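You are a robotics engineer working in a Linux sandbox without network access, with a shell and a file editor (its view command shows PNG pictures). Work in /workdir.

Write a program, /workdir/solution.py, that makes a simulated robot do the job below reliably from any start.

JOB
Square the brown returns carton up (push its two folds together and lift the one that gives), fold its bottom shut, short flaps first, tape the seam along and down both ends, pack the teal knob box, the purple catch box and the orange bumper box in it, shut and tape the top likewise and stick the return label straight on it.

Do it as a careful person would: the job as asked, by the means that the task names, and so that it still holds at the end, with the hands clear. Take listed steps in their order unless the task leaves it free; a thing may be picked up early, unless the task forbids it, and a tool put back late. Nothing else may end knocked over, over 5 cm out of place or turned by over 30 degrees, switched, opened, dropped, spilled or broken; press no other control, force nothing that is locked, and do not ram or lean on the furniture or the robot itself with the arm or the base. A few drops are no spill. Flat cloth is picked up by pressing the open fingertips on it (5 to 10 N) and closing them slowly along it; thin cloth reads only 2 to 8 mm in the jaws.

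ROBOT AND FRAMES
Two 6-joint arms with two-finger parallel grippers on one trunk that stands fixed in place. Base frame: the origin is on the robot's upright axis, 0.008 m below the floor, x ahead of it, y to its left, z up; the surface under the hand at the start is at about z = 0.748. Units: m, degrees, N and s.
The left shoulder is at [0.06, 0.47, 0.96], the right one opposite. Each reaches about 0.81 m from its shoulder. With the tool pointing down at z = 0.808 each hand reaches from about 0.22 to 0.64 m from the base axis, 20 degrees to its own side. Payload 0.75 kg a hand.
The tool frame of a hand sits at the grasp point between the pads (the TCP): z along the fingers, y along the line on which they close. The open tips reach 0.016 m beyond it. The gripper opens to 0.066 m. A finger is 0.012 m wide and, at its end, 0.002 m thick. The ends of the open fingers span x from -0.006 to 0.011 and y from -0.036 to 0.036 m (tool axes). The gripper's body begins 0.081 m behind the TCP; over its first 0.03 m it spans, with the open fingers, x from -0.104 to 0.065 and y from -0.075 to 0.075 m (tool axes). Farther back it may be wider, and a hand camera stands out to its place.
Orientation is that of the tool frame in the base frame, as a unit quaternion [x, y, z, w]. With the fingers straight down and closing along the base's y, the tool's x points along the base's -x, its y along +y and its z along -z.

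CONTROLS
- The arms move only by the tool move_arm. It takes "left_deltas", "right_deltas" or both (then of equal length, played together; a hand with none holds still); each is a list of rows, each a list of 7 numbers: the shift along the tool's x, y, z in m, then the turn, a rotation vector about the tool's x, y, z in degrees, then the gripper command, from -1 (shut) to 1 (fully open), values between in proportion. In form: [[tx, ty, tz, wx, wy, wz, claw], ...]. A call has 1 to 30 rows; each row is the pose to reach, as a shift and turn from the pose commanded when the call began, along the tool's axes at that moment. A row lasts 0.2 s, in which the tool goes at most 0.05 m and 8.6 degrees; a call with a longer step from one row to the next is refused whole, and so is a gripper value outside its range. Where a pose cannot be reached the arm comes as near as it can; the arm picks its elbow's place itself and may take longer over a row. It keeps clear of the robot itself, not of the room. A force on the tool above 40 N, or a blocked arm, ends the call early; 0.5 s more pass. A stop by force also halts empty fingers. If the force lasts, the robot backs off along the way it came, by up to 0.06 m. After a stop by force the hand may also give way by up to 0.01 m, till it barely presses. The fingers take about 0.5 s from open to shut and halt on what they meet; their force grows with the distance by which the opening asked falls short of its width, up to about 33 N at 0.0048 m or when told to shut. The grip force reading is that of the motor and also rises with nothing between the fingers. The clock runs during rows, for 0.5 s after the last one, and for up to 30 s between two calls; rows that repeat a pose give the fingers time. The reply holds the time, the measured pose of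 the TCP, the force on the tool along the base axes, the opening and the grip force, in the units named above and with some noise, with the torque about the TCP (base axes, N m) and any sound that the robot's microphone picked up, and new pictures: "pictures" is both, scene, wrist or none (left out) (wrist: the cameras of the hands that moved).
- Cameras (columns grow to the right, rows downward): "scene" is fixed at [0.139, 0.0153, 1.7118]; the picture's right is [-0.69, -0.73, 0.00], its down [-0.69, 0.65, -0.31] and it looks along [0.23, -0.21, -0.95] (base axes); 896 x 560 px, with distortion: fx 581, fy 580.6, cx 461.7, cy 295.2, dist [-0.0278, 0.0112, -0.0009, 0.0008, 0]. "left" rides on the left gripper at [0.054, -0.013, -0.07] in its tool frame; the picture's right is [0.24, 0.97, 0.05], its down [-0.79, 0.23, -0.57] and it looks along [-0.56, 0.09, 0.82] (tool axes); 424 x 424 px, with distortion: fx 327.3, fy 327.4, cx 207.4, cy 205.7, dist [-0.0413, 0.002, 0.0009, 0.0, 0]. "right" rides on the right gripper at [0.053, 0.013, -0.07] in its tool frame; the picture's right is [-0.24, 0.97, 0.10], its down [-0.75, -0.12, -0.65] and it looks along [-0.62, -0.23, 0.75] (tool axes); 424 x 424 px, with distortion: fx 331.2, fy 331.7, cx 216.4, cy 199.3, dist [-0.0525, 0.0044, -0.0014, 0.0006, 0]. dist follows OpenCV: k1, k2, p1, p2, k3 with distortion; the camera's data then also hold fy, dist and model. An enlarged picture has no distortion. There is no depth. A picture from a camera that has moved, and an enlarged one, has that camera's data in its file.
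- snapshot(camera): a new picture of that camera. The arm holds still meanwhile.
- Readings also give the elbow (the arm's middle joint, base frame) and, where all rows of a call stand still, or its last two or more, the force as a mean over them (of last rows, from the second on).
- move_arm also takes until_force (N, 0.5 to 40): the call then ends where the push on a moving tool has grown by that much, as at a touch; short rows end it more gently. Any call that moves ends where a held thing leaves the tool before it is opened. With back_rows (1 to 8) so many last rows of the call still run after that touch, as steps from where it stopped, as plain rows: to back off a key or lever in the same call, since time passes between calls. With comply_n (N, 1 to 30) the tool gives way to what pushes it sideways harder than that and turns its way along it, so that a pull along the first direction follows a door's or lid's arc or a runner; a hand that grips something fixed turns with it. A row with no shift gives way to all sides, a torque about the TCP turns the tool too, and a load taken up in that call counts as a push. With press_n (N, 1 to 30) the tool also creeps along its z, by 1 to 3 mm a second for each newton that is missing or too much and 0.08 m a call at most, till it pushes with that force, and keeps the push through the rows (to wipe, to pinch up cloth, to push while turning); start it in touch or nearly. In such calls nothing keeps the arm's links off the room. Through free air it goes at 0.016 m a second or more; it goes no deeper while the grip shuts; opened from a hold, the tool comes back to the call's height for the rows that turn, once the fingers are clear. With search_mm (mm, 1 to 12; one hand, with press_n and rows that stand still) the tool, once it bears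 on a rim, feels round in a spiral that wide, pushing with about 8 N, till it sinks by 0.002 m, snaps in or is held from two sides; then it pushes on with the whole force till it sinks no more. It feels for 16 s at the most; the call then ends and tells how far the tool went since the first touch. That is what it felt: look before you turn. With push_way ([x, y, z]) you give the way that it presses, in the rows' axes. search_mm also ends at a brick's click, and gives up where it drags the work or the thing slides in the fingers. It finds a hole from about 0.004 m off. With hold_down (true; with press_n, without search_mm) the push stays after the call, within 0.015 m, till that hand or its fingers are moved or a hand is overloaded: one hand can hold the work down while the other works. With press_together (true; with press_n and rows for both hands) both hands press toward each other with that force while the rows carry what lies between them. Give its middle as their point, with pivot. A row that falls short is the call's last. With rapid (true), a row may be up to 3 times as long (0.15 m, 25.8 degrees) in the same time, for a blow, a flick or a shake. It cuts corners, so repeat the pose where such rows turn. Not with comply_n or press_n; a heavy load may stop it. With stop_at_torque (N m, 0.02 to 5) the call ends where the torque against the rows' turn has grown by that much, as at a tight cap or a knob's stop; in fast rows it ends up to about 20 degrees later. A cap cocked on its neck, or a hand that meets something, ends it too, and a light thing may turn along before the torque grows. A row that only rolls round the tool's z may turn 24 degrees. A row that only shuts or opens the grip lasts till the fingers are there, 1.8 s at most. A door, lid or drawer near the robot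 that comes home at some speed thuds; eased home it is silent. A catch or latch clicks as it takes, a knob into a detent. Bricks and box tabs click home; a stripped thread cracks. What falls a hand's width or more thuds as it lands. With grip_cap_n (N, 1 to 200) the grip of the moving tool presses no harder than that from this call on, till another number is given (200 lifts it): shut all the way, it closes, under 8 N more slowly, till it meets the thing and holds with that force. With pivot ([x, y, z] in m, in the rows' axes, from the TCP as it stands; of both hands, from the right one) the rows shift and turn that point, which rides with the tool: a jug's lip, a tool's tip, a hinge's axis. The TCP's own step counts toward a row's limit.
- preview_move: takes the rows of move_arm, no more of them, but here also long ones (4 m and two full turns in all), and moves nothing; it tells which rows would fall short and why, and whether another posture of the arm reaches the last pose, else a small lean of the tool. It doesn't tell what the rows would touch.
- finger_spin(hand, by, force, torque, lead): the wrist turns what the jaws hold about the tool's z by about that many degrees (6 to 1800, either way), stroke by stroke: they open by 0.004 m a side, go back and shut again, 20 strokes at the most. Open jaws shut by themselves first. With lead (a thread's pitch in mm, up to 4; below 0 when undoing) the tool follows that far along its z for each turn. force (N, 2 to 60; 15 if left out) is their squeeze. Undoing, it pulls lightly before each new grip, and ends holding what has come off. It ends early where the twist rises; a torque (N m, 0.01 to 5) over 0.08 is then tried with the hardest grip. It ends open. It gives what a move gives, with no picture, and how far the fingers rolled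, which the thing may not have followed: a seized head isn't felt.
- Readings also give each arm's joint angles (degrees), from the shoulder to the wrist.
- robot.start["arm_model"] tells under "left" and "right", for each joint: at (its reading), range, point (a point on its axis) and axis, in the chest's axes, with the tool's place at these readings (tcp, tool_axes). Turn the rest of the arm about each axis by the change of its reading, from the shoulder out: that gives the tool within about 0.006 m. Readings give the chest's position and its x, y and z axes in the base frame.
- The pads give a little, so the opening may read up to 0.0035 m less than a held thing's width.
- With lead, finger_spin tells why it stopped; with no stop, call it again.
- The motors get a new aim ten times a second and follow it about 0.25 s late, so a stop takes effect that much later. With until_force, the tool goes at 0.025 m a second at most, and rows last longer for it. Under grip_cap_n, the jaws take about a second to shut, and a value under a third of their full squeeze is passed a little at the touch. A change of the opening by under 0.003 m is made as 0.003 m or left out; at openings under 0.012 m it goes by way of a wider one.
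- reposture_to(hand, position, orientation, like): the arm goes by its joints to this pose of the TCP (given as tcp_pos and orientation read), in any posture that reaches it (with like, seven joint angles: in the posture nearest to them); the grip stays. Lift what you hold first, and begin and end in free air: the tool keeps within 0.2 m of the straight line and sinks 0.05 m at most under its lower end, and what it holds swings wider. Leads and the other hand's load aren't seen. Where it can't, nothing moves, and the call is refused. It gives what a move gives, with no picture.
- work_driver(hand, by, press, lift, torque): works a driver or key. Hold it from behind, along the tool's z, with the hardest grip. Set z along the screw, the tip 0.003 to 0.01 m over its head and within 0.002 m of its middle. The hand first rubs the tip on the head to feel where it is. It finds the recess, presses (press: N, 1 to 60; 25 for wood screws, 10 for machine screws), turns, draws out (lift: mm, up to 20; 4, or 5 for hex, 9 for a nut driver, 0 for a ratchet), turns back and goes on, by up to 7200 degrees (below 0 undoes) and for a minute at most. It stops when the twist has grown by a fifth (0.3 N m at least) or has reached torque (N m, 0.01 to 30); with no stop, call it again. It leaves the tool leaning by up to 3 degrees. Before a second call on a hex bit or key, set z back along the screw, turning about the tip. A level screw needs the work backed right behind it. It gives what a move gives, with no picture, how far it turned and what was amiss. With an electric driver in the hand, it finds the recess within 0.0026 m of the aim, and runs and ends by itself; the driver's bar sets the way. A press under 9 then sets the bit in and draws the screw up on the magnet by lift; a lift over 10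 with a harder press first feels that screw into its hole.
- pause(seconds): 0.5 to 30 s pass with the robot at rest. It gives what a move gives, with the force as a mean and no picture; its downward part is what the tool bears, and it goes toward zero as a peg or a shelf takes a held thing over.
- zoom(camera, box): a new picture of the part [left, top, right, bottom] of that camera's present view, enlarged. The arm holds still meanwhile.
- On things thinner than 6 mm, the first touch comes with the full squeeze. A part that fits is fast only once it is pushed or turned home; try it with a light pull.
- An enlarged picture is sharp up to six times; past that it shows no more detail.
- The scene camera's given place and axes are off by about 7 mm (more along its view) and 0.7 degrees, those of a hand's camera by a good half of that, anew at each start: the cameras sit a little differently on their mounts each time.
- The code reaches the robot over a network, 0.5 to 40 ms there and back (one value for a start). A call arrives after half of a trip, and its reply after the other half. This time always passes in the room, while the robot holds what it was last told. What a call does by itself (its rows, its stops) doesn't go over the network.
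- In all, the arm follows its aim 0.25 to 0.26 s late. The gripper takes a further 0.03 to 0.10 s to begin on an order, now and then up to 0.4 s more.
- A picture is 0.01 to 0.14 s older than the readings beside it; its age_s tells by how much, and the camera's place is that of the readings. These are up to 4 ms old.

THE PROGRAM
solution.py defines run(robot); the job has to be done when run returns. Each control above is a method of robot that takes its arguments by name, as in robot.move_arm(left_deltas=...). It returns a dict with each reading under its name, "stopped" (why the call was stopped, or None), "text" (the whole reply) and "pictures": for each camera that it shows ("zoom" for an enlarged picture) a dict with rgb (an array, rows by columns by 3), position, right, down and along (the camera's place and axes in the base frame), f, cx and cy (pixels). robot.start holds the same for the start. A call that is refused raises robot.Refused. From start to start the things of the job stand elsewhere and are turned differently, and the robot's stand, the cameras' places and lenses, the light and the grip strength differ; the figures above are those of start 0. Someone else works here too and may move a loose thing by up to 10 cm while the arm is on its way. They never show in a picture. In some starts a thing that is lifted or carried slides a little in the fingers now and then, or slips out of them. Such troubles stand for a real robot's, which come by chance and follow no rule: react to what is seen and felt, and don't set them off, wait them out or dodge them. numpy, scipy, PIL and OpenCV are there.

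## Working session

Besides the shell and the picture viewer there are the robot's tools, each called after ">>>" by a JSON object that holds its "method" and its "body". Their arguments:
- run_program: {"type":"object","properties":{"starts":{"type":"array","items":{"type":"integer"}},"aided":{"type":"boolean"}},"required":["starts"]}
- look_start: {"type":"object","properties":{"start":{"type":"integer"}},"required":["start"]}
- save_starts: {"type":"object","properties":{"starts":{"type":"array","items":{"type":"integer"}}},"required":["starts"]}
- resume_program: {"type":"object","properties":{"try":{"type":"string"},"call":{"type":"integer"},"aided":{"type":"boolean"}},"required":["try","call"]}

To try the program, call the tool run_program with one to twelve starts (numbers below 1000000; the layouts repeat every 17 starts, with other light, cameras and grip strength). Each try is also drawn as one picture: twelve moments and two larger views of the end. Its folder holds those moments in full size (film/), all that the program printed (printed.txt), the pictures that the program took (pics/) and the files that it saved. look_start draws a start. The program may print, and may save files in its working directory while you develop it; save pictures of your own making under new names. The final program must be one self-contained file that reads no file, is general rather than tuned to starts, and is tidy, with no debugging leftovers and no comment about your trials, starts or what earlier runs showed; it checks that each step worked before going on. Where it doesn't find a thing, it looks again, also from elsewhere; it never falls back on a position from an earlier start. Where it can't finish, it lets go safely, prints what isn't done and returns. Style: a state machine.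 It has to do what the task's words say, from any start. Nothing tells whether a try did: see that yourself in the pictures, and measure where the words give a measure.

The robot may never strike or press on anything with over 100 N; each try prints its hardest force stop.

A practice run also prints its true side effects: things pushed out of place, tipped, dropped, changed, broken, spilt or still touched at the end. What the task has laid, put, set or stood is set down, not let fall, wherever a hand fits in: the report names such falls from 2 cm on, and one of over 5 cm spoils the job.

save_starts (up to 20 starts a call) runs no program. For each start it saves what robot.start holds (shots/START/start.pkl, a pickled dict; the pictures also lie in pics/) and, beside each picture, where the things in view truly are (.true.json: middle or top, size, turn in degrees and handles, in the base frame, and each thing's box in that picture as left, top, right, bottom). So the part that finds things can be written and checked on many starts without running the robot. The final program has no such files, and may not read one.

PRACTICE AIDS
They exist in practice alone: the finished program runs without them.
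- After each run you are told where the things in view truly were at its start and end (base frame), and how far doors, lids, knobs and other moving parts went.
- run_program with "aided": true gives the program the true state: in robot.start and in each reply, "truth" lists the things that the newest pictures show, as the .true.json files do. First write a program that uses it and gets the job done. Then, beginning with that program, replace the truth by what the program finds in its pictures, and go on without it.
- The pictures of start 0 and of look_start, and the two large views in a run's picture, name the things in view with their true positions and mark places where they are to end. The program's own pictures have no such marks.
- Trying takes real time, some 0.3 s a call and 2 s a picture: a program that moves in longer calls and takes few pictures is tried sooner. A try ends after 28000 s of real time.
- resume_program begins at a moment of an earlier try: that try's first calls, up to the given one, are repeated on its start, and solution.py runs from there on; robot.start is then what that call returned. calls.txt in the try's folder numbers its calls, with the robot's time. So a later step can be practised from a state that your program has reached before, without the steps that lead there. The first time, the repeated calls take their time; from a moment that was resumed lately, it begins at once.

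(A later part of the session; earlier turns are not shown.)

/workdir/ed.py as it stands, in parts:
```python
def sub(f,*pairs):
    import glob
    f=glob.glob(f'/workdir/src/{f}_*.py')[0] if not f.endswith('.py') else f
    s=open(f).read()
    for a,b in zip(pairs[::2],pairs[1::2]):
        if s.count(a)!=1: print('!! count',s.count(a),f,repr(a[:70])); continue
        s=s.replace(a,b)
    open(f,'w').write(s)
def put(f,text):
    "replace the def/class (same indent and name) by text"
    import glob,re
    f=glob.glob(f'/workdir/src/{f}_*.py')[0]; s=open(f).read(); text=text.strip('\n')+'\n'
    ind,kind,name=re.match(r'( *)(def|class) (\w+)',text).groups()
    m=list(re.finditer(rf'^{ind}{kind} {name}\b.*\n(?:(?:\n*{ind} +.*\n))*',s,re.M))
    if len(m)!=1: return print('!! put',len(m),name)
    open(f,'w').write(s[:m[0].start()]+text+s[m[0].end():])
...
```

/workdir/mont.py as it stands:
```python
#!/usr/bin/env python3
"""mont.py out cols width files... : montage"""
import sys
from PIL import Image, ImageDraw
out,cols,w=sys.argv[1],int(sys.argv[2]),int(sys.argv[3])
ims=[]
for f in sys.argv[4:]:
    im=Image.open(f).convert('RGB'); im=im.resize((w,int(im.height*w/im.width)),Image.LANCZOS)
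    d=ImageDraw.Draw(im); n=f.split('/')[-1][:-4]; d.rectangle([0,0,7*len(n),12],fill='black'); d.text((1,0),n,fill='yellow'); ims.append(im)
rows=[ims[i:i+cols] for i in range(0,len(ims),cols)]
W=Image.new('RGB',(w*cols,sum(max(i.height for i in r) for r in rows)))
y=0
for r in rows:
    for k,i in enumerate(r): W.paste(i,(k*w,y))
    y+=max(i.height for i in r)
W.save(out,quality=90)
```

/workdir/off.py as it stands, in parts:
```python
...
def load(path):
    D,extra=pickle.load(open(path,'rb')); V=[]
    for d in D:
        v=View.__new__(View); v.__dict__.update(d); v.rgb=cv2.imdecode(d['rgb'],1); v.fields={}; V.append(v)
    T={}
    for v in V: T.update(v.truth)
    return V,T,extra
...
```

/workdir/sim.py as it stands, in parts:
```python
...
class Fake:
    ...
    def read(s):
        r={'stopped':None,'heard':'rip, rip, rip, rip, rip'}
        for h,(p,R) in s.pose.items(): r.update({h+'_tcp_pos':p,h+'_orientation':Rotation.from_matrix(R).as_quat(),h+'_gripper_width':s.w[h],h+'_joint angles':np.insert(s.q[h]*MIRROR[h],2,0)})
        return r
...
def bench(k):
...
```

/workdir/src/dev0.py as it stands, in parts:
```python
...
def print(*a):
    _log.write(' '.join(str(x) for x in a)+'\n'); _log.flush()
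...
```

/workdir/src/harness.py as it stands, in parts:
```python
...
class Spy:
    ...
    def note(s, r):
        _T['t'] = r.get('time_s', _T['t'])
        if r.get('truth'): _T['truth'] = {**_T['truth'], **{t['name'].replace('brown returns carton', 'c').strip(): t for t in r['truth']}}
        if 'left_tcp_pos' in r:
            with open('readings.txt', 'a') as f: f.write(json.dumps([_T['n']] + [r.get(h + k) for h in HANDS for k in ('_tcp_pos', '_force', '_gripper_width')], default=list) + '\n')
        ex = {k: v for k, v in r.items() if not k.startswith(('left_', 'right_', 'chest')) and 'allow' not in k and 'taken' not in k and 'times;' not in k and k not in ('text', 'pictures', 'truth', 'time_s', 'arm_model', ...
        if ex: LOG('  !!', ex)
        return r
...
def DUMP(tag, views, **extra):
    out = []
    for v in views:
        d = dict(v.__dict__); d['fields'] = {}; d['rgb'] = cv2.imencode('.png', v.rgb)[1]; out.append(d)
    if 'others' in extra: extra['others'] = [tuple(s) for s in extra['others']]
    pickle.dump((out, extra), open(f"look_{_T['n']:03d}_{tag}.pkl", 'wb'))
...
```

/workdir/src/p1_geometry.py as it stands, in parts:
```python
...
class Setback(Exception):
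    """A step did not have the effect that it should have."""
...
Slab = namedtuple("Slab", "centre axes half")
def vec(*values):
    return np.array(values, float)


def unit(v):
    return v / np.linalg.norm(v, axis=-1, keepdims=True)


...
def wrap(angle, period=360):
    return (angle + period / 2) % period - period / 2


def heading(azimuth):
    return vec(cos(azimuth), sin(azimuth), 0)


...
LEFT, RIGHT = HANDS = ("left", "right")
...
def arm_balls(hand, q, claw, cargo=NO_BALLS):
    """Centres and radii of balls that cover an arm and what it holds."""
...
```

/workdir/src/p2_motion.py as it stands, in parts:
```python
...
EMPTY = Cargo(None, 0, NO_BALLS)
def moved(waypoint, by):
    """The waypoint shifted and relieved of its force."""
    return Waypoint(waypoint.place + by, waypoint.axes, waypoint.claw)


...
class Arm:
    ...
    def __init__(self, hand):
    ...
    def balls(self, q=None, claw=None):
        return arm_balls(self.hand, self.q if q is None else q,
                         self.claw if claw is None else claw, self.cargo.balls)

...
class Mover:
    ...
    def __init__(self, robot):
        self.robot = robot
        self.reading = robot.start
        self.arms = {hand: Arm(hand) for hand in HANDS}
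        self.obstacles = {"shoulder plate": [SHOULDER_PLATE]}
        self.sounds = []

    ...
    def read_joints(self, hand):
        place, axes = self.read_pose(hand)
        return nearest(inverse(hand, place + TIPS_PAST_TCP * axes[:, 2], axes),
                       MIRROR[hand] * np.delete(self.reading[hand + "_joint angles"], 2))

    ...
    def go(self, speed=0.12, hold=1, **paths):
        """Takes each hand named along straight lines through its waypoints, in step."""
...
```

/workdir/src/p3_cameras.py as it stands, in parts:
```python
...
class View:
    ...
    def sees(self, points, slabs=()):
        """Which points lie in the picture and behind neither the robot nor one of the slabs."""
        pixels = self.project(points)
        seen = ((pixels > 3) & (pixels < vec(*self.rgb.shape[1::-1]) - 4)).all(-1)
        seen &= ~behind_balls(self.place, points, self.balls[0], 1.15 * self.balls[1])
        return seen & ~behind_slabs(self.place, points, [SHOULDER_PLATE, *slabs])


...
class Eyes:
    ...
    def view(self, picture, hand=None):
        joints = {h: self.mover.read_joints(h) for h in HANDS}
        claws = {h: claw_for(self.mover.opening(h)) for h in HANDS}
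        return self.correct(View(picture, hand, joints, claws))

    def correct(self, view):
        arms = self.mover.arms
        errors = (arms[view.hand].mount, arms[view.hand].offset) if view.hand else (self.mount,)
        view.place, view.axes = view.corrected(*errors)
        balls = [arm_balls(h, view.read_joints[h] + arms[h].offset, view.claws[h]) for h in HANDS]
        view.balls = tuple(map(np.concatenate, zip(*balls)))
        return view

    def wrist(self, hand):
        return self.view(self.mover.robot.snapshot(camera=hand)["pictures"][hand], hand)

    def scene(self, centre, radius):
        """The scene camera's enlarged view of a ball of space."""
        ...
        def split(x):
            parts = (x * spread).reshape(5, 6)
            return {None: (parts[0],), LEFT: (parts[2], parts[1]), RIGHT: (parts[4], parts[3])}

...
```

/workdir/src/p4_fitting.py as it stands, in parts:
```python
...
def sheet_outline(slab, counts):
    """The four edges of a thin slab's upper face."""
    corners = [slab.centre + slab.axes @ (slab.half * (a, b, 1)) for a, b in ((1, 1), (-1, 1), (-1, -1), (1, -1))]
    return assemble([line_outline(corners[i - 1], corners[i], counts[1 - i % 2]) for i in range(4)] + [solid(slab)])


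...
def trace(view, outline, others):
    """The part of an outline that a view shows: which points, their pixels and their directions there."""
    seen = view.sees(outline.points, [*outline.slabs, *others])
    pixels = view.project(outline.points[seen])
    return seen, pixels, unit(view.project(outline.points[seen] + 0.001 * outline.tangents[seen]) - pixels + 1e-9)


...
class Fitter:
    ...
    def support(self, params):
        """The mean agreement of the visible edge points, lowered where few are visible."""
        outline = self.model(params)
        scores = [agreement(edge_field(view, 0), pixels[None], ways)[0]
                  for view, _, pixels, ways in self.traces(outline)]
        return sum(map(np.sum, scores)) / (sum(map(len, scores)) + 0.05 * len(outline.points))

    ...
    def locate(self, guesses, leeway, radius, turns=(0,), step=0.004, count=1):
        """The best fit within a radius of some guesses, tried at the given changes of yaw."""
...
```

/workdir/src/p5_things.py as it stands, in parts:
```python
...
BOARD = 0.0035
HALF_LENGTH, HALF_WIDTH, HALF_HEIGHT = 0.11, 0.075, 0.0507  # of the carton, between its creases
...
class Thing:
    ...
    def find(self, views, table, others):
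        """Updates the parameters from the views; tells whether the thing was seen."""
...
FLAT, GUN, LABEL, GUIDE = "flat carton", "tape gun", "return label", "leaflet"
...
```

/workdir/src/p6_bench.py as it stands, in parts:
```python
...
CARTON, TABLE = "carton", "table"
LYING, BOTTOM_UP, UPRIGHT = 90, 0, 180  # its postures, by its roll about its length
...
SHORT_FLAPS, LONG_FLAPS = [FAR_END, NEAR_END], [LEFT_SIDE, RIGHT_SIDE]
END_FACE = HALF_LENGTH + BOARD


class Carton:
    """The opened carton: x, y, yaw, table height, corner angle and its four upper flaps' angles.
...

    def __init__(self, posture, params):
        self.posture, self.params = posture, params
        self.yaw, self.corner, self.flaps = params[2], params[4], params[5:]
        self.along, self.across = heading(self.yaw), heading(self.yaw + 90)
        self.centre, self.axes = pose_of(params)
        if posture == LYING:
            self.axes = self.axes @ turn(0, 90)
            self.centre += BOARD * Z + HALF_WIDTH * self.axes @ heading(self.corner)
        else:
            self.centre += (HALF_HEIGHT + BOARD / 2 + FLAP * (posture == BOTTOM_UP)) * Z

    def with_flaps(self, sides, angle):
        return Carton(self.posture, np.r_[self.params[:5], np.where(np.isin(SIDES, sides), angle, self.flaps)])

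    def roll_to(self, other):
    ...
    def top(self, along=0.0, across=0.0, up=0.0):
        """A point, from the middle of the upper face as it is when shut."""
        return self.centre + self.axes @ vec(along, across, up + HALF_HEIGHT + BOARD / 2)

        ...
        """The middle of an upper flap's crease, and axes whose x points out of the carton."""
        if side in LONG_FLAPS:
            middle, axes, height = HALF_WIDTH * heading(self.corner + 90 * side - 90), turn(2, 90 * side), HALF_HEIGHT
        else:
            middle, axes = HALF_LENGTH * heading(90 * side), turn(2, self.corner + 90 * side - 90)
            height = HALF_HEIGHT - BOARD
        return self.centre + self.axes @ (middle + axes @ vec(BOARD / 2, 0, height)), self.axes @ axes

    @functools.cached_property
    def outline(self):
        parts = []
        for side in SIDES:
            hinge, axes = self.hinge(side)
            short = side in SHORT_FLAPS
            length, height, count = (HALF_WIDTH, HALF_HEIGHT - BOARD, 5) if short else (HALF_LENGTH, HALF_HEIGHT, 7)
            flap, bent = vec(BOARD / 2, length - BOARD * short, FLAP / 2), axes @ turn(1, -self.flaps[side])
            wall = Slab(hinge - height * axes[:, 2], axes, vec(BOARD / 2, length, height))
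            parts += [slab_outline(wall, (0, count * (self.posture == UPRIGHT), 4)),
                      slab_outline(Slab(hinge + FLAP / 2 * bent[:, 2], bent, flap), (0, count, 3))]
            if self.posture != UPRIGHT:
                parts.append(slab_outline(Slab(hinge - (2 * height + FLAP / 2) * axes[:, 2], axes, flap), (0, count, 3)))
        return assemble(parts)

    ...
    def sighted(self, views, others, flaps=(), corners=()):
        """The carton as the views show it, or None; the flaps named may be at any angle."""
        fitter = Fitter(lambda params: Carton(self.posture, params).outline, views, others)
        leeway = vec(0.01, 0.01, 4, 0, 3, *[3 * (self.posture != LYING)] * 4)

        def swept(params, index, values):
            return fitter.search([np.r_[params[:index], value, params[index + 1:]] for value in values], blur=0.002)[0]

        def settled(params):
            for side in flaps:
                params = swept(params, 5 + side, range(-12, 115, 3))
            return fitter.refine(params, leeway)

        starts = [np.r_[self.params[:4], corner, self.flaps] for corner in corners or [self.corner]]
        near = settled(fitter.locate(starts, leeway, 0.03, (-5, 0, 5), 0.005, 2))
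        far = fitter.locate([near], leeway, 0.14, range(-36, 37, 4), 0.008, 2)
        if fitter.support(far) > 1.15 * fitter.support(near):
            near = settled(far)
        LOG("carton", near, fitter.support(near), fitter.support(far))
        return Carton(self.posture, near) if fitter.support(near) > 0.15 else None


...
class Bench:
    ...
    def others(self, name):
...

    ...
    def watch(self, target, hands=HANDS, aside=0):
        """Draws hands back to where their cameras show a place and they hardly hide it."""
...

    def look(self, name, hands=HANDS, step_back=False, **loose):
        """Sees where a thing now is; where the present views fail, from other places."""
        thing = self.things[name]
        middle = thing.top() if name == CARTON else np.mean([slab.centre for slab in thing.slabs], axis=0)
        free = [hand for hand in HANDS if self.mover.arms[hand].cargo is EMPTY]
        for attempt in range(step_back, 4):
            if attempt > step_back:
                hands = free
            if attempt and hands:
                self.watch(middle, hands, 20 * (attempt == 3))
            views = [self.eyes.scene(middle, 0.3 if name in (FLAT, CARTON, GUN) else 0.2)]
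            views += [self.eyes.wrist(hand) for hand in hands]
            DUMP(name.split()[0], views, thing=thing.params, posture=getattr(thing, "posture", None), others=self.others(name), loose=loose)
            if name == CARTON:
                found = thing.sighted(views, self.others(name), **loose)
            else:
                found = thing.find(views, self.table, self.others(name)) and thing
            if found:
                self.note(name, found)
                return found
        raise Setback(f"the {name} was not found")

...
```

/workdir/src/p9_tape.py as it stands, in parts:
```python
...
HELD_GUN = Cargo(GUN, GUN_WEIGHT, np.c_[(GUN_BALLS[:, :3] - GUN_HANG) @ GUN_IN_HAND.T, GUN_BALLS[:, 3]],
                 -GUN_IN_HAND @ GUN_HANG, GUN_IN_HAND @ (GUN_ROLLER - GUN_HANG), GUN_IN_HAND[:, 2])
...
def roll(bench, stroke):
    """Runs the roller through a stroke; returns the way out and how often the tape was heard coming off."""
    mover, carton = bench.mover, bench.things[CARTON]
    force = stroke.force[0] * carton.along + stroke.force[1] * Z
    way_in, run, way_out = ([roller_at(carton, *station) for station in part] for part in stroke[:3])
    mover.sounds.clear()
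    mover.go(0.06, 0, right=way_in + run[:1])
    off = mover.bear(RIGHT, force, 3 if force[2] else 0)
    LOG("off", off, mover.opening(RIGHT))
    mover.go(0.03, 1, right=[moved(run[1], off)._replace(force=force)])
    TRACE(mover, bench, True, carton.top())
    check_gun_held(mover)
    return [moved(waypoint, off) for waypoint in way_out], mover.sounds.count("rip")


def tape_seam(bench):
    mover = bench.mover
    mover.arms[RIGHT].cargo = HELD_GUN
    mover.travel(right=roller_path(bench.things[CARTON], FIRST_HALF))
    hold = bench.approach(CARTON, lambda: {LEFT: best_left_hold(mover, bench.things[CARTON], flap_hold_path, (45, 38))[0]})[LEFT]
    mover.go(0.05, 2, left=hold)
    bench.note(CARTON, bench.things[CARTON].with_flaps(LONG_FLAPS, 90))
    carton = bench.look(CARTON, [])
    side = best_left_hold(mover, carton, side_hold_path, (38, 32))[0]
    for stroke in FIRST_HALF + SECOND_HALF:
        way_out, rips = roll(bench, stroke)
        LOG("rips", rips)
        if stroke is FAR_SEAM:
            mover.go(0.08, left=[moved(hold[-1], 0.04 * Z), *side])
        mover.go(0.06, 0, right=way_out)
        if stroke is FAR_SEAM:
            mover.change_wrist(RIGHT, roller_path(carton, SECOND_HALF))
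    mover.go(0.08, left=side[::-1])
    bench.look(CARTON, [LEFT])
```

```bash
cd /workdir && export OMP_NUM_THREADS=1 OPENBLAS_NUM_THREADS=1 && cat > _e.py <<'E'
from ed import *
sub('p6','''    def __init__(self, posture, params):
        self.posture, self.params = posture, params
''','''    def __init__(self, posture, params, taped=False):
        self.posture, self.params, self.taped = posture, params, taped
''','''        return Carton(self.posture, np.r_[self.params[:5], np.where(np.isin(SIDES, sides), angle, self.flaps)])
''','''        return self.with_params(np.r_[self.params[:5], np.where(np.isin(SIDES, sides), angle, self.flaps)])
''','''    def with_flaps(''','''    def with_params(self, params):
        return Carton(self.posture, params, self.taped)

    def with_flaps(''','''        parts = []
        for side in SIDES:
            hinge''','''        parts = [sheet_outline(Slab(self.top(up=0.002), self.axes, TAPE_HALF), (9, 2))] * self.taped
        for side in SIDES:
            hinge''','END_FACE = HALF_LENGTH + BOARD\n','END_FACE = HALF_LENGTH + BOARD\nTAPE_HALF = vec(END_FACE, 0.024, 0.0003)\n',
'Carton(self.posture, params).outline','self.with_params(params).outline',
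'''        near = settled(fitter.locate(starts, leeway, 0.03, (-5, 0, 5), 0.005, 2))
        far = fitter.locate([near], leeway, 0.14, range(-36, 37, 4), 0.008, 2)
        if fitter.support(far) > 1.15 * fitter.support(near):
            near = settled(far)
        LOG("carton", near, fitter.support(near), fitter.support(far))
        return Carton(self.posture, near) if fitter.support(near) > 0.15 else None
''','''        fit = settled(fitter.locate(starts, leeway, 0.008, (-2, 0, 2), 0.004))
        for radius, turns, step in ((0.03, (-8, -4, 0, 4, 8), 0.005), (0.14, range(-36, 37, 4), 0.008)):
            other = fitter.locate([fit] + starts * bool(corners), leeway, radius, turns, step, 2)
            if fitter.support(other) > 1.1 * fitter.support(fit):
                fit = settled(other)
        LOG("carton", fit, fitter.support(fit))
        return self.with_params(fit) if fitter.support(fit) > 0.18 else None
''','*[3 * (self.posture != LYING)] * 4','*[3 * (self.posture != LYING and not self.taped)] * 4')
sub('p3','view.claws[h]) for h in HANDS]','view.claws[h], arms[h].cargo.balls) for h in HANDS]')
sub('p4','''    seen = view.sees(outline.points, [*outline.slabs, *others])
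''','''    seen = view.sees(outline.points, [*outline.slabs, *others])
    seen &= abs((unit(outline.points - view.place) * outline.tangents).sum(1)) < END_ON
''','''

@functools.cache
def cube_edges''','''END_ON = 0.93  # an edge at this cosine to the line of sight is too short in the picture to tell anything


@functools.cache
def cube_edges''')
E
python3 _e.py; echo > _e.py; cat > exp/t_carton.py <<'E'
exec(open('/workdir/off.py').read())
import re
END_ON=float(sys.argv[1]); part=int(sys.argv[2]) if len(sys.argv)>2 else 0
last=[None]
def LOG(*a): last[0]=a
rows=[]
for f in sorted(glob.glob('runs/0[6-9]*/look_*_carton.pkl')+glob.glob('runs/1*/look_*_carton.pkl')):
    if int(f[5:8])<part: continue
    V,T,x=load(f)
    if 'c' not in T or x.get('posture') is None or len(x['thing'])!=9: continue
    t=T['c']; post=x['posture']
    if abs(t['tilt']-(0 if post==LYING else 90))>8: continue
    run,call=int(f[5:8]),int(re.findall(r'look_(\d+)',f)[0])
    taped=x.get('taped',run in(71,72,73) and call>170)
    tr=vec(*t['centre'])+(0 if post==LYING else 0.0768*(1 if post==BOTTOM_UP else -1))*heading(t['yaw']+90)
    if run in(71,72,73,70) and 142<call and 'taped' not in x and not(run==70 and call>175):
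        for v in V:
            b=arm_balls(RIGHT,v.read_joints[RIGHT],-0.3,HELD_GUN.balls); v.balls=(np.vstack([v.balls[0],b[0]]),np.r_[v.balls[1],b[1]])
    t0=time.time(); c=Carton(post,x['thing'],taped); c.sighted(V,[Slab(*s) for s in x['others']],**x['loose']); p,s=last[0][1:3]
    e=np.linalg.norm(p[:2]-tr[:2])*1000; rows.append((e,abs(wrap(p[2]-t['yaw'])),s,time.time()-t0))
    if e>6 or rows[-1][1]>2.5 or s<0.24: print(f[5:-11],post,len(V),f'err {e:.0f} {rows[-1][1]:.0f} prior {np.linalg.norm(c.params[:2]-tr[:2])*1000:.0f} s {s:.2f}')
R=np.array(rows); print(END_ON,len(R),'median',np.median(R,0),'90%',np.quantile(R,.9,axis=0))
E
(python3 exp/t_carton.py 0.93 > /tmp/a.txt 2>&1 &  python3 exp/t_carton.py 1.1 > /tmp/b.txt 2>&1; wait); cat /tmp/a.txt /tmp/b.txt
```

```text
062_start4/look_115 0 3 err 9 1 prior 7 s 0.35
067_start0/look_109 0 2 err 4 0 prior 31 s 0.23
068_start0/look_151 0 1 err 0 1 prior 4 s 0.22
068_start0/look_173 0 2 err 69 8 prior 35 s 0.11
071_start0/look_210 0 2 err 3 1 prior 39 s 0.18
072_start0/look_210 0 2 err 3 3 prior 39 s 0.19
0.93 53 median [2.615 0.478 0.337 0.71 ] 90% [ 4.828  1.034  0.425 11.279]
062_start4/look_115 0 3 err 9 1 prior 7 s 0.36
068_start0/look_173 0 2 err 69 8 prior 35 s 0.20
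070_start0/look_171 0 2 err 98 24 prior 89 s 0.08
071_start0/look_210 0 2 err 2 0 prior 39 s 0.19
072_start0/look_210 0 2 err 2 1 prior 39 s 0.20
1.1 53 median [2.241 0.344 0.336 0.724] 90% [ 5.008  0.784  0.415 11.361]
```

```bash
cd /workdir && cat > _e.py <<'E'
from ed import *
sub('p4','''    seen &= abs((unit(outline.points - view.place) * outline.tangents).sum(1)) < END_ON
''','','''END_ON = 0.93  # an edge at this cosine to the line of sight is too short in the picture to tell anything
''','')
sub('p6','''        fit = settled(fitter.locate(starts, leeway, 0.008, (-2, 0, 2), 0.004))
''','''        fit = settled(fitter.locate(starts, leeway, 0.024 if corners else 0.008, (-3, 0, 3), 0.004))
''','[fit] + starts * bool(corners)','[fit]')
put('p6','''    def look(self, name, hands=HANDS, step_back=False, **loose):
        """Sees where a thing now is; from other places too, where the present views fail or surprise."""
        free = [hand for hand in HANDS if self.mover.arms[hand].cargo is EMPTY]
        for attempt in range(step_back, 4):
            if attempt > step_back:
                hands = free
            if attempt and hands:
                self.watch(self.middle(name), hands, 20 * (attempt == 3))
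            expected = self.things[name].params
            if self.glance(name, hands, **loose):
                if attempt or np.linalg.norm((self.things[name].params - expected)[:3] / (0.02, 0.02, 10)) < 1:
                    return self.things[name]
        raise Setback(f"the {name} was not found")
''')
sub('p6','''    def look(self''','''    def middle(self, name):
        thing = self.things[name]
        return thing.top() if name == CARTON else np.mean([slab.centre for slab in thing.slabs], axis=0)

    def glance(self, name, hands, **loose):
        """Whether a thing is found in what the scene camera and some hands' cameras now show."""
        thing = self.things[name]
        views = [self.eyes.scene(self.middle(name), 0.3 if name in (FLAT, CARTON, GUN) else 0.2)]
        views += [self.eyes.wrist(hand) for hand in hands]
        DUMP(name.split()[0], views, thing=thing.params, posture=getattr(thing, "posture", None), taped=getattr(thing, "taped", None), others=self.others(name), loose=loose)
        if name == CARTON:
            found = thing.sighted(views, self.others(name), **loose)
        else:
            found = thing.find(views, self.table, self.others(name)) and thing
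        if found:
            self.note(name, found)
        return bool(found)

    def look(self''')
sub('p9','''    carton = bench.look(CARTON, [])
''','''    bench.glance(CARTON, [])
    carton = bench.things[CARTON]
''','''    bench.look(CARTON, [LEFT])
''','''    bench.note(CARTON, Carton(carton.posture, carton.params, taped=True))
''','mover.go(0.03, 1, right=[moved(run[1]','mover.go(0.015, 1, right=[moved(run[1]')
E
cat > exp/x.py <<'E'
_R = RESTORE
def RESTORE(robot):
    tag, job = _R(robot)
    job.bench.note(CARTON, Carton(BOTTOM_UP, vec(0.34, -0.176, -37, 0.749, 90, 92, 90, 92, 90), True))
    return tag, job
E
./B FOLD_SHORT runs/073_start0/state_175.pkl exp/x.py; cat src/p8_boxes.py; sed -n 60,191p src/p5_things.py
```

```text
built
# ---------------------------------------------------------------- moving and packing the boxes

# A hold on a box: the hand's azimuth from the box's length, its pitch and its roll.
TABLE_HOLDS = [(end, pitch, 0) for pitch in (90, 70, 55) for end in (0, 180)]
PACKING_HOLDS = [(0, 65, 0), (180, 65, 0)]
SLOT_OFFSET = 0.031


def box_waypoint(box, hold, params=None):
    """The open hand astride a box, a little beyond its middle if it leans."""
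    body, = box.model(box.params if params is None else params).slabs
    end, pitch, _ = hold
    local = (body.half[0] - 0.032) * (pitch < 70) * heading(end) + (body.half[2] - 0.015) * Z
    return Waypoint(body.centre + body.axes @ local, body.axes @ aim(*hold), OPEN)


def box_path(box, hold, height, params=None, claw=OPEN):
    astride = box_waypoint(box, hold, params)._replace(claw=claw)
    return [moved(astride, height * Z), moved(astride, 0.03 * Z), astride]


def hold_ease(mover, hand, box, hold, params=None):
    astride = box_waypoint(box, hold, params)
    return min(mover.ease(hand, [astride], (box.name, TABLE, FLAT, "unknown")) + 0.3,
               mover.ease(hand, [moved(astride, 0.02 * Z), moved(astride, 0.08 * Z)], (box.name,)))


def holding(mover, hand, width):
    return abs(mover.opening(hand) - width) < 0.006


def pick_box(bench, hand, box, choose_hold):
    """Grips a box and lifts it just clear of the others; returns the hold that it was given."""
    mover = bench.mover
    bench.approach(box.name, lambda: {hand: box_path(box, choose_hold(), 0.06)})
    hold = choose_hold()
    astride, (body,) = box_waypoint(box, hold), box.slabs
    mover.go(0.05, 2, **{hand: [moved(astride, 0.03 * Z), astride]})
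    mover.grip(hand, SHUT, 6, grip_cap_n=14)
    if not holding(mover, hand, 2 * body.half[1]):
        raise Setback(f"the {box.name} is not in the fingers")
    centres = body.centre + np.outer((-0.6, 0, 0.6), body.half[0] * body.axes[:, 0])
    local = (centres - astride.place) @ astride.axes
    mover.arms[hand].cargo = Cargo(box.name, 1, np.c_[local, [0.03] * 3], local[1])
    del mover.obstacles[box.name]
    mover.shift(0.08, **{hand: 0.048 * Z})
    return hold


def set_box_down(bench, hand, box, hold, params, clear):
    """Lowers the held box from a height to where `params` have it, and rises again."""
    mover = bench.mover
    width = 2 * box.slabs[0].half[1]
    down = box_waypoint(box, hold, params)._replace(claw=SHUT)
    if not holding(mover, hand, width):
        raise Setback(f"the {box.name} has slipped out")
    mover.go(0.06, 2, **{hand: [moved(down, clear * Z), down]})
    TRACE(mover, bench, True, down.place)
    mover.grip(hand, claw_for(width + 0.01), 3, grip_cap_n=200)
    mover.arms[hand].cargo, box.params = EMPTY, params
    bench.note(box.name)
    mover.shift(0.08, **{hand: clear * Z})


def shift_box(bench, box, suits):
    """Moves a box to the nearest free spot that `suits` rates as good."""
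    mover = bench.mover
    neighbours = bench.others(box.name)
    pick_ease = {(hand, hold): hold_ease(mover, hand, box, hold) for hand in HANDS for hold in TABLE_HOLDS}

    def best_way(params):
        return easiest((way for way, ease in pick_ease.items() if ease > 0),
                       lambda way: min(pick_ease[way], hold_ease(mover, way[0], box, way[1], params)))

    def rate(params):
        points = box.model(params).points
        inside = min(cv2.pointPolygonTest(bench.own_area, (float(x), float(y)), True) for x, y, _ in points[-4:])
        ease = min(1 + inside / 0.03, (points[:, 0].min() - bench.edge) / 0.01,
                   min(distance_to(slab, points).min() for slab in neighbours) / 0.012)
        return min(ease, suits(params), best_way(params)[1]) if ease > 0.2 and suits(params) > 0 else -9

    spots = level_grid((-0.21, -0.3), (0.22, 0.22), 0, 0.015).reshape(-1, 3)
    moves = sorted(((*spot[:2], by, 0, 0) for spot in spots for by in range(-90, 91, 30)),
                   key=lambda move: math.hypot(move[0], move[1], move[2] / 2000))
    goal, ease = easiest((box.params + move for move in moves), rate)
    LOG("shift", box.name, goal - box.params, ease, best_way(goal))
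    if ease < 0:
        raise Setback(f"there is no free spot for the {box.name}")
    hand = best_way(goal)[0][0]
    hold = pick_box(bench, hand, box, lambda: easiest(
        TABLE_HOLDS, lambda hold: min(hold_ease(mover, hand, box, hold, params) for params in (goal, None)))[0])
    mover.travel(**{hand: box_path(box, hold, 0.048, goal, SHUT)})
    set_box_down(bench, hand, box, hold, goal, 0.048)
    bench.park([hand])


def clear_boxes(bench, slabs):
    """Moves every box that reaches into the slabs out of them."""
    for name in BOXES:
        box = bench.things[name]

        def suits(params):
            return 0.3 + min(distance_to(slab, box.model(params).points).min() for slab in slabs) / 0.02

        if name in bench.mover.obstacles and suits(box.params) < 0.3:
            shift_box(bench, box, suits)


def slot_for(bench, box, hold):
    """Where a box goes: the first two across the carton's floor, the third on top of them."""
    carton = bench.things[CARTON]
    along = {TEAL: -SLOT_OFFSET, PURPLE: SLOT_OFFSET, ORANGE: 0}[box.name]
    floor = bench.table + 2 * BOARD + 0.003 + (box.name == ORANGE) * 2 * bench.things[TEAL].slabs[0].half[2]
    middle = carton.top(along, HALF_WIDTH - 0.009 - box.slabs[0].half[0])
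    return vec(*middle[:2], carton.yaw + 90 - hold[0], floor, box.params[4])


def pack_box(bench, box):
    mover = bench.mover

    def best_hold(params=None):
        return easiest(PACKING_HOLDS, lambda hold: hold_ease(mover, RIGHT, box, hold, params))

    if best_hold()[1] < 0.3:
        shift_box(bench, box, lambda params: best_hold(params)[1])
    hold = pick_box(bench, RIGHT, box, lambda: best_hold()[0])
    clear = bench.things[CARTON].top(up=FLAP + 0.025)[2] - slot_for(bench, box, hold)[3]
    bench.approach(CARTON, lambda: {RIGHT: box_path(box, hold, clear, slot_for(bench, box, hold), SHUT)})
    set_box_down(bench, RIGHT, box, hold, slot_for(bench, box, hold), clear)


    return lambda params: assemble([shape], *pose_of(params))


def scaled_box(size):
    """The model of a small box, whose fifth parameter scales its usual size."""
    return lambda params: assemble([slab_outline(Slab(size * params[4] / 2 * Z, np.eye(3), size * params[4] / 2),
                                                 (8, 5, 3))], *pose_of(params))


def tint(rgb, hue):
    """From 0 to 1, how strongly pixels have a hue, given by its middle and width."""
    hsv = cv2.cvtColor(rgb.astype(np.float32), cv2.COLOR_RGB2HSV)
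    return np.exp(-(wrap(hsv[..., 0] - hue[0]) / hue[1]) ** 4) * hsv[..., 1] ** 3 * (hsv[..., 2] > 40)


def colour_patches(rgb, hue, allowed):
    """Masks round the middles of the three clearest box-sized patches of a hue."""
    colour = cv2.morphologyEx(tint(rgb, hue) * allowed, cv2.MORPH_CLOSE, np.ones((15, 15)))
    colour = cv2.GaussianBlur(colour, None, 8) - cv2.GaussianBlur(colour, None, 16)
    peaks = np.argsort(-colour * (colour == cv2.dilate(colour, np.ones((21, 21)))), axis=None)[:3]
    rows, columns = np.indices(colour.shape)
    return [np.hypot(rows - row, columns - column) < 7 for row, column in zip(*np.unravel_index(peaks, colour.shape))]


class Thing:
    """Something on the table: its model, where it was last seen and how it is found.

    `top` is the height of its plainest edges, `yaws` the ways it may be turned, `hue` its
    colour if it is told by that, and `least_x` the least x at which it is looked for.
    """

    def __init__(self, name, model, top, yaws, hue=None, least_x=0.17):
        self.name, self.model, self.top, self.yaws, self.hue, self.least_x = name, model, top, yaws, hue, least_x
        self.params = None

    @property
    def pose(self):
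        return pose_of(self.params)

    @property
    def outline(self):
        return self.model(self.params)

    @property
    def slabs(self):
        return self.outline.slabs

    def guesses(self, views, table, others):
        """Likely parameters, from sliding the outline over the whole table at each yaw."""
        plan = plan_view(views, table + self.top)
        field = cv2.resize(edge_field(plan, 1), None, fx=0.5, fy=0.5, interpolation=cv2.INTER_AREA)
        spots = level_grid(PLAN_LOW - 0.0015, (1, 1), table, 0.003)[:field.shape[0], :field.shape[1]]
        allowed, scale = spots[..., 0] > self.least_x, 1
        for slab in others:
            allowed &= distance_to(slab, spots) > 0.008
        if self.params is not None:
            allowed &= np.linalg.norm(spots - self.pose[0], axis=2) < 0.3
            scale = self.params[4]
        areas = colour_patches(plan.rgb[::2, ::2], self.hue, allowed) if self.hue else [allowed]
        peaks = []
        for yaw in self.yaws:
            outline = self.model(vec(0, 0, yaw, 0, scale))
            level = (abs(outline.points[:, 2] - self.top) < 0.012) & (abs(outline.tangents[:, 2]) < 0.95)
            reach = math.ceil(abs(outline.points[level, :2]).max() / 0.003)
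            down, across, _ = outline.tangents[level].T
            kernel = np.zeros((2 * reach + 1, 2 * reach + 1, 2), np.float32)
            rows, columns = (outline.points[level, :2] / 0.003 + reach).round().astype(int).T
            kernel[rows, columns] = np.c_[across ** 2 - down ** 2, 2 * across * down]
            scores = sum(cv2.filter2D(field[..., i], -1, kernel[..., i]) for i in (0, 1))
            for area in areas:
                best = np.unravel_index(np.where(area, scores, -np.inf).argmax(), scores.shape)
                peaks.append((scores[best], vec(*spots[best][:2], yaw, table, scale)))
        guesses = []
        for _, guess in sorted(peaks, key=lambda peak: -peak[0]):
            if all(np.linalg.norm((guess - other)[:3] / (0.015, 0.015, 8)) > 1 for other in guesses):
                guesses.append(guess)
        return guesses[:4]

    def find(self, views, table, others):
        """Updates the parameters from the views; tells whether the thing was seen."""
        fitter = Fitter(self.model, views, others)
        leeway = vec(0.01, 0.01, 4, 0, 0.05 if self.hue and self.params is None else 0)
        enough = 0.42 if self.hue else 0.24
        fit = None if self.params is None else fitter.refine(self.params, leeway)
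        if fit is None or fitter.support(fit) < 1.4 * enough:
            fits = [fitter.locate([guess], leeway, 0.02) for guess in self.guesses(views, table, others)]
            fit = max(fits + [fit] * (fit is not None), key=fitter.support)
        LOG("find", self.name, fit, fitter.support(fit))
        if fitter.support(fit) > enough:
            self.params = fit
        return self.params is fit


FLAT, GUN, LABEL, GUIDE = "flat carton", "tape gun", "return label", "leaflet"
TEAL, PURPLE, ORANGE = BOXES = ("teal knob box", "purple catch box", "orange bumper box")


def things_of_the_job():
    return {thing.name: thing for thing in (
        Thing(FLAT, rigid(flat_shape()), 0.008, np.arange(-135, -44, 1.2)),
        Thing(GUN, rigid(assemble([GUN_SHAPE], GUN_HALF_THICKNESS * Z)), 0.052, range(-90, 91, 2)),
        Thing(LABEL, rigid(feeder_shape()), LABEL_HEIGHT, range(-60, 61, 3)),
        Thing(GUIDE, rigid(sheet_outline(LEAFLET, (12, 40))), 0.002, np.arange(-25, 26, 1.2), least_x=0.45),
        Thing(TEAL, scaled_box(vec(0.09, 0.052, 0.036)), 0.036, range(0, 180, 5), (178, 24)),
        Thing(PURPLE, scaled_box(vec(0.1, 0.05, 0.034)), 0.034, range(0, 180, 5), (278, 36)),
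        Thing(ORANGE, scaled_box(vec(0.08, 0.045, 0.03)), 0.03, range(0, 180, 5), (27, 18)))}


def table_height(points):
    """The height under which most features lie on the table, the flat carton or the label."""
    heights = np.arange(0.72, 0.765, 0.0005)
    counts = [np.exp(-((points[:, 2] - level - heights[:, None]) / 0.002) ** 2).sum(1)
              for level in (0, FOLD_HEIGHT + BOARD, LABEL_HEIGHT)]
    return heights[np.sqrt(counts).sum(0).argmax()]


def table_edge(views, table, slabs):
    """The x of the table's near edge ahead of the right arm: the farthest strong line across."""
    plan = plan_view(views, table)
    tone = cv2.GaussianBlur(np.log(plan.rgb.astype(np.float32) + 25), None, 1.5)
    shown = cv2.erode(plan.rgb.max(2), np.ones((15, 15)))
    contrasts = []
    for slant in np.arange(-0.2, 0.2, 0.01):
        lines = level_grid((0.16, -0.5), (0.42, 0.3), table, 0.004)
        lines[..., 0] += slant * (lines[..., 1] + 0.15)
        bare = (sample(shown, plan.project(lines)) > 0) & np.all([distance_to(s, lines) > 0.02 for s in slabs], axis=0)
        step = sample(tone, plan.project(lines + 0.004 * X)) - sample(tone, plan.project(lines - 0.004 * X))
        contrasts.append((np.minimum(np.linalg.norm(step, axis=2), 0.6) * bare).sum(1) / (bare.sum(1) + 30))
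    contrast = np.max(contrasts, axis=0)
    return 0.16 + 0.004 * np.flatnonzero(contrast >= 0.75 * contrast.max())[-1]
```

>>> {"method": "resume_program", "body": {"try": "073_start0", "call": 175, "aided": true}}

```text
start 0: the program ran to its end; ended at 361 s after 15 calls; force stops 0; side effects: none; picture: runs/074_start0/film.png
truly, at the start (base frame, m): brown returns carton middle [0.357, -0.201, 0.75], turned -76.0 degrees; teal knob box middle [0.276, 0.021, 0.766], turned 25.0 degrees; brown returns carton inside top [0.313, -0.212, 0.826], turned -76.0 degrees; purple catch box middle [0.389, 0.064, 0.765], turned 85.0 degrees; orange bumper box middle [0.256, 0.129, 0.763], turned 48.0 degrees; return label middle [0.53, 0.081, 0.823], turned -108.0 degrees; door panel middle [0.395, 0.228, 0.763], turned 4.0 degrees; door panel middle [0.26, 0.218, 0.763], turned 4.0 degrees; label feeder middle [0.554, 0.073, 0.785], turned -108.0 degrees; brown returns carton front bottom flap middle [0.27, -0.223, 0.75], turned to 0.0 degrees (shut 90.0, open 0.0); brown returns carton left bottom flap middle [0.266, -0.188, 0.756], turned to 0.0 degrees (shut 90.0, open 0.0); brown returns carton left wall middle [0.348, -0.167, 0.756], turned to 2.0 degrees (shut 90.0, open 0.0); brown returns carton back wall middle [0.393, -0.346, 0.759], turned to 178.0 degrees (shut 90.0, open 0.0); brown returns carton back bottom flap middle [0.307, -0.368, 0.759], turned to 0.0 degrees (shut 90.0, open 0.0); brown returns carton left top flap middle [0.43, -0.146, 0.756], turned to 0.0 degrees (shut 90.0, open 0.0); brown returns carton front top flap middle [0.443, -0.179, 0.75], turned to 0.0 degrees (shut 90.0, open 0.0)
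truly, at the end (base frame, m): brown returns carton middle [0.294, -0.238, 0.874], turned -37.0 degrees; teal knob box middle [0.276, 0.021, 0.766], turned 25.0 degrees; brown returns carton inside top [0.34, -0.176, 0.919], turned -37.0 degrees; purple catch box middle [0.389, 0.064, 0.765], turned 85.0 degrees; orange bumper box middle [0.256, 0.129, 0.763], turned 48.0 degrees; return label middle [0.53, 0.081, 0.823], turned -108.0 degrees; brown returns carton right wall middle [0.429, -0.242, 0.874], turned to 90.6 degrees (shut 90.0, open 0.0); brown returns carton left wall middle [0.25, -0.109, 0.874], turned to 90.5 degrees (shut 90.0, open 0.0); brown returns carton right bottom flap middle [0.399, -0.22, 0.92], turned to 91.5 degrees (shut 90.0, open 0.0); brown returns carton right top flap middle [0.429, -0.243, 0.789], turned to -0.0 degrees (shut 90.0, open 0.0); brown returns carton left bottom flap middle [0.281, -0.131, 0.92], turned to 92.1 degrees (shut 90.0, open 0.0); brown returns carton left top flap middle [0.25, -0.109, 0.789], turned to 0.0 degrees (shut 90.0, open 0.0); brown returns carton front bottom flap middle [0.317, -0.207, 0.925], turned to 90.4 degrees (shut 90.0, open 0.0); brown returns carton back bottom flap middle [0.362, -0.144, 0.925], turned to 90.4 degrees (shut 90.0, open 0.0); brown returns carton back wall middle [0.385, -0.114, 0.874], turned to 89.4 degrees (shut 90.0, open 0.0); carton leaflet middle [0.675, -0.238, 0.88], turned -84.0 degrees
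truly, parts that move: brown returns carton front bottom flap turns from 90 (shut) to 0 (open) degrees: 0 at the start, 0 to 90.4 on the way, 90.4 at the end; brown returns carton left bottom flap turns from 90 (shut) to 0 (open) degrees: 0 at the start, 0 to 92.1 on the way, 92.1 at the end; brown returns carton left wall turns from 90 (shut) to 0 (open) degrees: 2 at the start, 2 to 90.6 on the way, 90.5 at the end; brown returns carton back wall turns from 90 (shut) to 0 (open) degrees: 178 at the start, 89.4 to 178 on the way, 89.4 at the end; brown returns carton back bottom flap turns from 90 (shut) to 0 (open) degrees: 0 at the start, 0 to 90.4 on the way, 90.4 at the end; brown returns carton left top flap turns from 90 (shut) to 0 (open) degrees: 0 at the start, 0 to 0 on the way, 0 at the end; brown returns carton front top flap turns from 90 (shut) to 0 (open) degrees: 0 at the start, 0 to 1.7 on the way, 1.7 at the end; brown returns carton right wall turns from 90 (shut) to 0 (open) degrees: 90.2 at the start, 90.2 to 90.6 on the way, 90.6 at the end
```

```bash
cd /workdir && W=200 ./L
```

```text
## runs/074_start0
[175 336] ==== STATE RETURN_GUN
[176 344]   !! {'heard': 'snap'}
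[182 352] find tape gun (0.542 -0.559 21 0.749 1.000) 0.471 | [0.544, -0.558, 0.777] 21.0
[182 352] ==== STATE TURN_OVER
[182 352] spot (0.387 -0.176 -38 0.749)
[186 357] carton (0.339 -0.176 -37 0.749 91 92 90 92 90) 0.316 | BB=90 BT=2 FB=90 LB=92 LW=90 RB=92 [0.294, -0.238, 0.874] y-37.0 t90
[187 360]   !! {'left hand out of reach, approached as far as the arm can': "row 5 (row 5: the arm would meet the robot's body; short by 0.004 m and 0.0 degrees)"}
[188 361]   !! {'stopped': "stopped (left hand): the arm was blocked (hand on the robot's body); the commanded pose is now the measured one", 'stopped (left hand)': "the arm was blocked (hand on the r
[189 361] FAIL play:386 < _play2:2169 < go:408 < go:1590 < carry:1592 < set_up:2020 < turn_over:2078 < run:2186 Setback('a move fell short')
[190 361] T | BB=90 FB=90 LB=92 LW=90 RB=92 [0.294, -0.238, 0.874] y-37.0 t90
```

```bash
cd /workdir && export OMP_NUM_THREADS=1 OPENBLAS_NUM_THREADS=1; ./mont.py v/a.jpg 2 600 $(ls runs/074_start0/pics/*zoom.png | tail -1) $(ls runs/074_start0/film/*.png | tail -1); grep -n "SHOULDER_PLATE =" -A2 src/p1_geometry.py; python3 ed.py arm_balls; grep -n "BALLS\b.*=" -A3 src/p1_geometry.py | head -20; tail -3 runs/074_start0/readings.txt | cut -c1-100; cat sim.py
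```

```text
113:SHOULDER_PLATE = Slab(vec(-0.12, 0, 0.73), np.eye(3), vec(0.3, 0.62, 0.105))
114-
115-# Balls (x, y, z, radius) that cover the hand, in its axes and from its fingertips.
def arm_balls(hand, q, claw, cargo=NO_BALLS):
    """Centres and radii of balls that cover an arm and what it holds."""
    elbow, wrist, _, axes = chain(hand, q)
    elbow, wrist = elbow[..., None, :], wrist[..., None, :]
    local = np.vstack([hand_balls(claw), cargo])
    share = np.linspace(0, 0.85, 6)[:, None]
    centres = [wrist + (local[:, :3] + HAND_LENGTH * Z) @ np.swapaxes(axes, -1, -2),
               elbow + share * (wrist - elbow), elbow + share * (SHOULDER[hand] - elbow)]
    return np.concatenate(centres, -2), np.r_[local[:, 3], [0.042] * 6, [0.06] * 6]

116:FINGER_BALLS = np.array([(0.002, 0.002, -0.007, 0.007), (0, 0.007, -0.024, 0.012),
117-                         (0, 0.012, -0.046, 0.018), (0, 0.012, -0.072, 0.026)])
118:BODY_BALLS = np.array([(0, y, -0.106, 0.026) for y in (-0.053, -0.02, 0.02, 0.053)]
119-                      + [(0, 0, z, 0.038) for z in (-0.145, -0.18, -0.216)]
120-                      + [(0.05, 0, -0.098, 0.022), (-0.05, 0, -0.145, 0.028),
121-                         (-0.098, 0, -0.138, 0.035)])
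122:NO_BALLS = np.zeros((0, 4))
123-
124-
125-def chain(hand, q):
[187, [0.2077, -0.0796, 0.8757], [-0.8, 8.1, 5.4], 0.066, [0.4546, -0.2672, 0.875], [1.5, -1.0, 3.9]
[188, [0.2076, -0.0798, 0.8757], [-0.9, 1.3, 0.6], 0.066, [0.4546, -0.2672, 0.8748], [-4.8, -0.8, 0.
[189, [0.2076, -0.0798, 0.8757], [0.0, 0.7, 0.9], 0.066, [0.4539, -0.2675, 0.8724], [1.2, 0.6, 3.1],
# offline kinematic stand-in: sim.bench(k) gives a Bench for layout k whose looks change nothing
exec(open('/workdir/off.py').read())
def DUMP(*a,**k): pass
def TRACE(*a,**k): pass
def SAVE(*a): pass
class Fake:
    Refused=type('Refused',(Exception,),{})
    def __init__(s):
        s.q={h:vec(-20*MIRROR[h][0],-35,125,0,80,0) for h in HANDS}; s.pose={h:forward(h,s.q[h]) for h in HANDS}; s.pose={h:(p-0.016*R[:,2],R) for h,(p,R) in s.pose.items()}; s.w={h:0.066 for h in HANDS}; s.t=0; s.warn=[]; s.mover=None; s.q3=180
        s.start=dict(s.read(),pictures=pickle.load(open('/workdir/shots/0/start.pkl','rb'))['pictures'])
    def read(s):
        r={'stopped':None,'heard':'rip, rip, rip, rip, rip'}
        for h,(p,R) in s.pose.items(): r.update({h+'_tcp_pos':p,h+'_orientation':Rotation.from_matrix(R).as_quat(),h+'_gripper_width':s.w[h],h+'_joint angles':np.insert(s.q[h]*MIRROR[h],2,0)})
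        return r
    def reposture_to(s,**k): return s.read()
    def pause(s,seconds): s.t+=seconds; return s.read()
    def move_arm(s,**k):
        for h in HANDS:
            p0,R0=s.pose[h]
            for row in k.get(h+'_deltas',[]):
                n=len(k[h+'_deltas']); p,R=p0+R0@row[:3],R0@to_matrix(row[3:6]); pp,RR=s.pose[h]
                if np.linalg.norm(p-pp)>0.05 or angle_between(R,RR)>8.6: s.warn.append(f'ROW {h} {np.linalg.norm(p-pp):.3f} {angle_between(R,RR):.1f}')
                s.pose[h]=p,R; s.w[h]=0.033*(row[6]+1); q=s.q[h]=nearest(inverse(h,p+0.016*R[:,2],R),s.q[h]); s.warn+=['LIMIT']*int(abs(q[3:]).max()>175.3 and 'LIMIT' not in s.warn); s.q3=min(s.q3,q[2])
        s.t+=0.5+0.2*n; g=s.mover.clearance(LEFT,s.mover.arms[LEFT].q,ignore=s.mover.obstacles)
        if g<0.005: s.warn.append(f'ARMS {g:.3f}')
        return s.read()
EDGE={0:.2,1:.28,2:.22,3:.19,4:.196,5:.252,6:.184,7:.308,9:.19,10:.328,12:.256,15:.224}
def bench(k):
    L=pickle.load(open(f'/workdir/cache/lay{k}.pkl','rb')); r=Fake(); m=r.mover=Mover(r)
    for h in HANDS: m.anchor(h)
    b=Bench(m); g=globals(); g['table_height']=lambda P:L[FLAT][3]; g['table_edge']=lambda *a:L.get('edge') or EDGE[k]
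    def find(t,*a):
        if t.params is None: t.params=L[t.name]
        return True
    g['holding']=lambda *a:True; Thing.find=find; Carton.sighted=lambda c,*a,**k:c
    Eyes.wrist=Eyes.scene=Eyes.calibrate=lambda *a:None
    b.survey(); return b
LAYS=[k for k in range(17) if os.path.exists(f'/workdir/cache/lay{k}.pkl')]
def why(m,h,path,ignore=()):
    q=m.arms[h].postures(path); C,r=m.arms[h].balls(q,max(w.claw for w in path))
    G={n:min(((distance_to(s,C)-r).min(),np.unravel_index((distance_to(s,C)-r).argmin(),C.shape[:2])) for s in S) for n,S in m.obstacles.items() if n not in ignore}; n=min(G,key=G.get)
    M=np.minimum(q-JOINT_LOW,JOINT_HIGH-q); i,j=np.unravel_index(M.argmin(),M.shape)
    return f"{h[0]}: q3 {q[:,2].min():.0f} q{j+1}={q[i,j]:.0f}@{i} {n[:5]} {G[n][0]*1000:.0f}@{G[n][1][0]}b{G[n][1][1]}"+(' WIND' if abs(np.diff(q,axis=0)).max(initial=0)>120 else '')
Mover.closing_in=lambda m:0
def plot(b,extra=(),title=''):
    im=np.full((330,600,3),255,np.uint8); px=lambda p:np.c_[(0.45-np.array(p)[...,1])*500,(0.8-np.array(p)[...,0])*500].astype(np.int32)
    def poly(s,c):
        P=s.centre+np.array(list(itertools.product((-1,1),repeat=3)))*s.half@s.axes.T; cv2.polylines(im,[cv2.convexHull(px(P))],True,c,1,cv2.LINE_AA)
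    for n,S in b.mover.obstacles.items():
        for s in S: poly(s,{TEAL:(160,160,0),PURPLE:(200,0,160),ORANGE:(0,130,255),'unknown':(200,200,200),GUN:(0,0,200)}.get(n,(0,0,0)))
    for s in extra: poly(s,(0,180,0))
    cv2.polylines(im,[px(b.own_area[:,0])],True,(255,120,120),1); cv2.polylines(im,[px([(b.edge,-1),(b.edge,1)])],False,(0,80,120),1); cv2.putText(im,title,(5,20),0,0.6,(0,0,0)); return im
```

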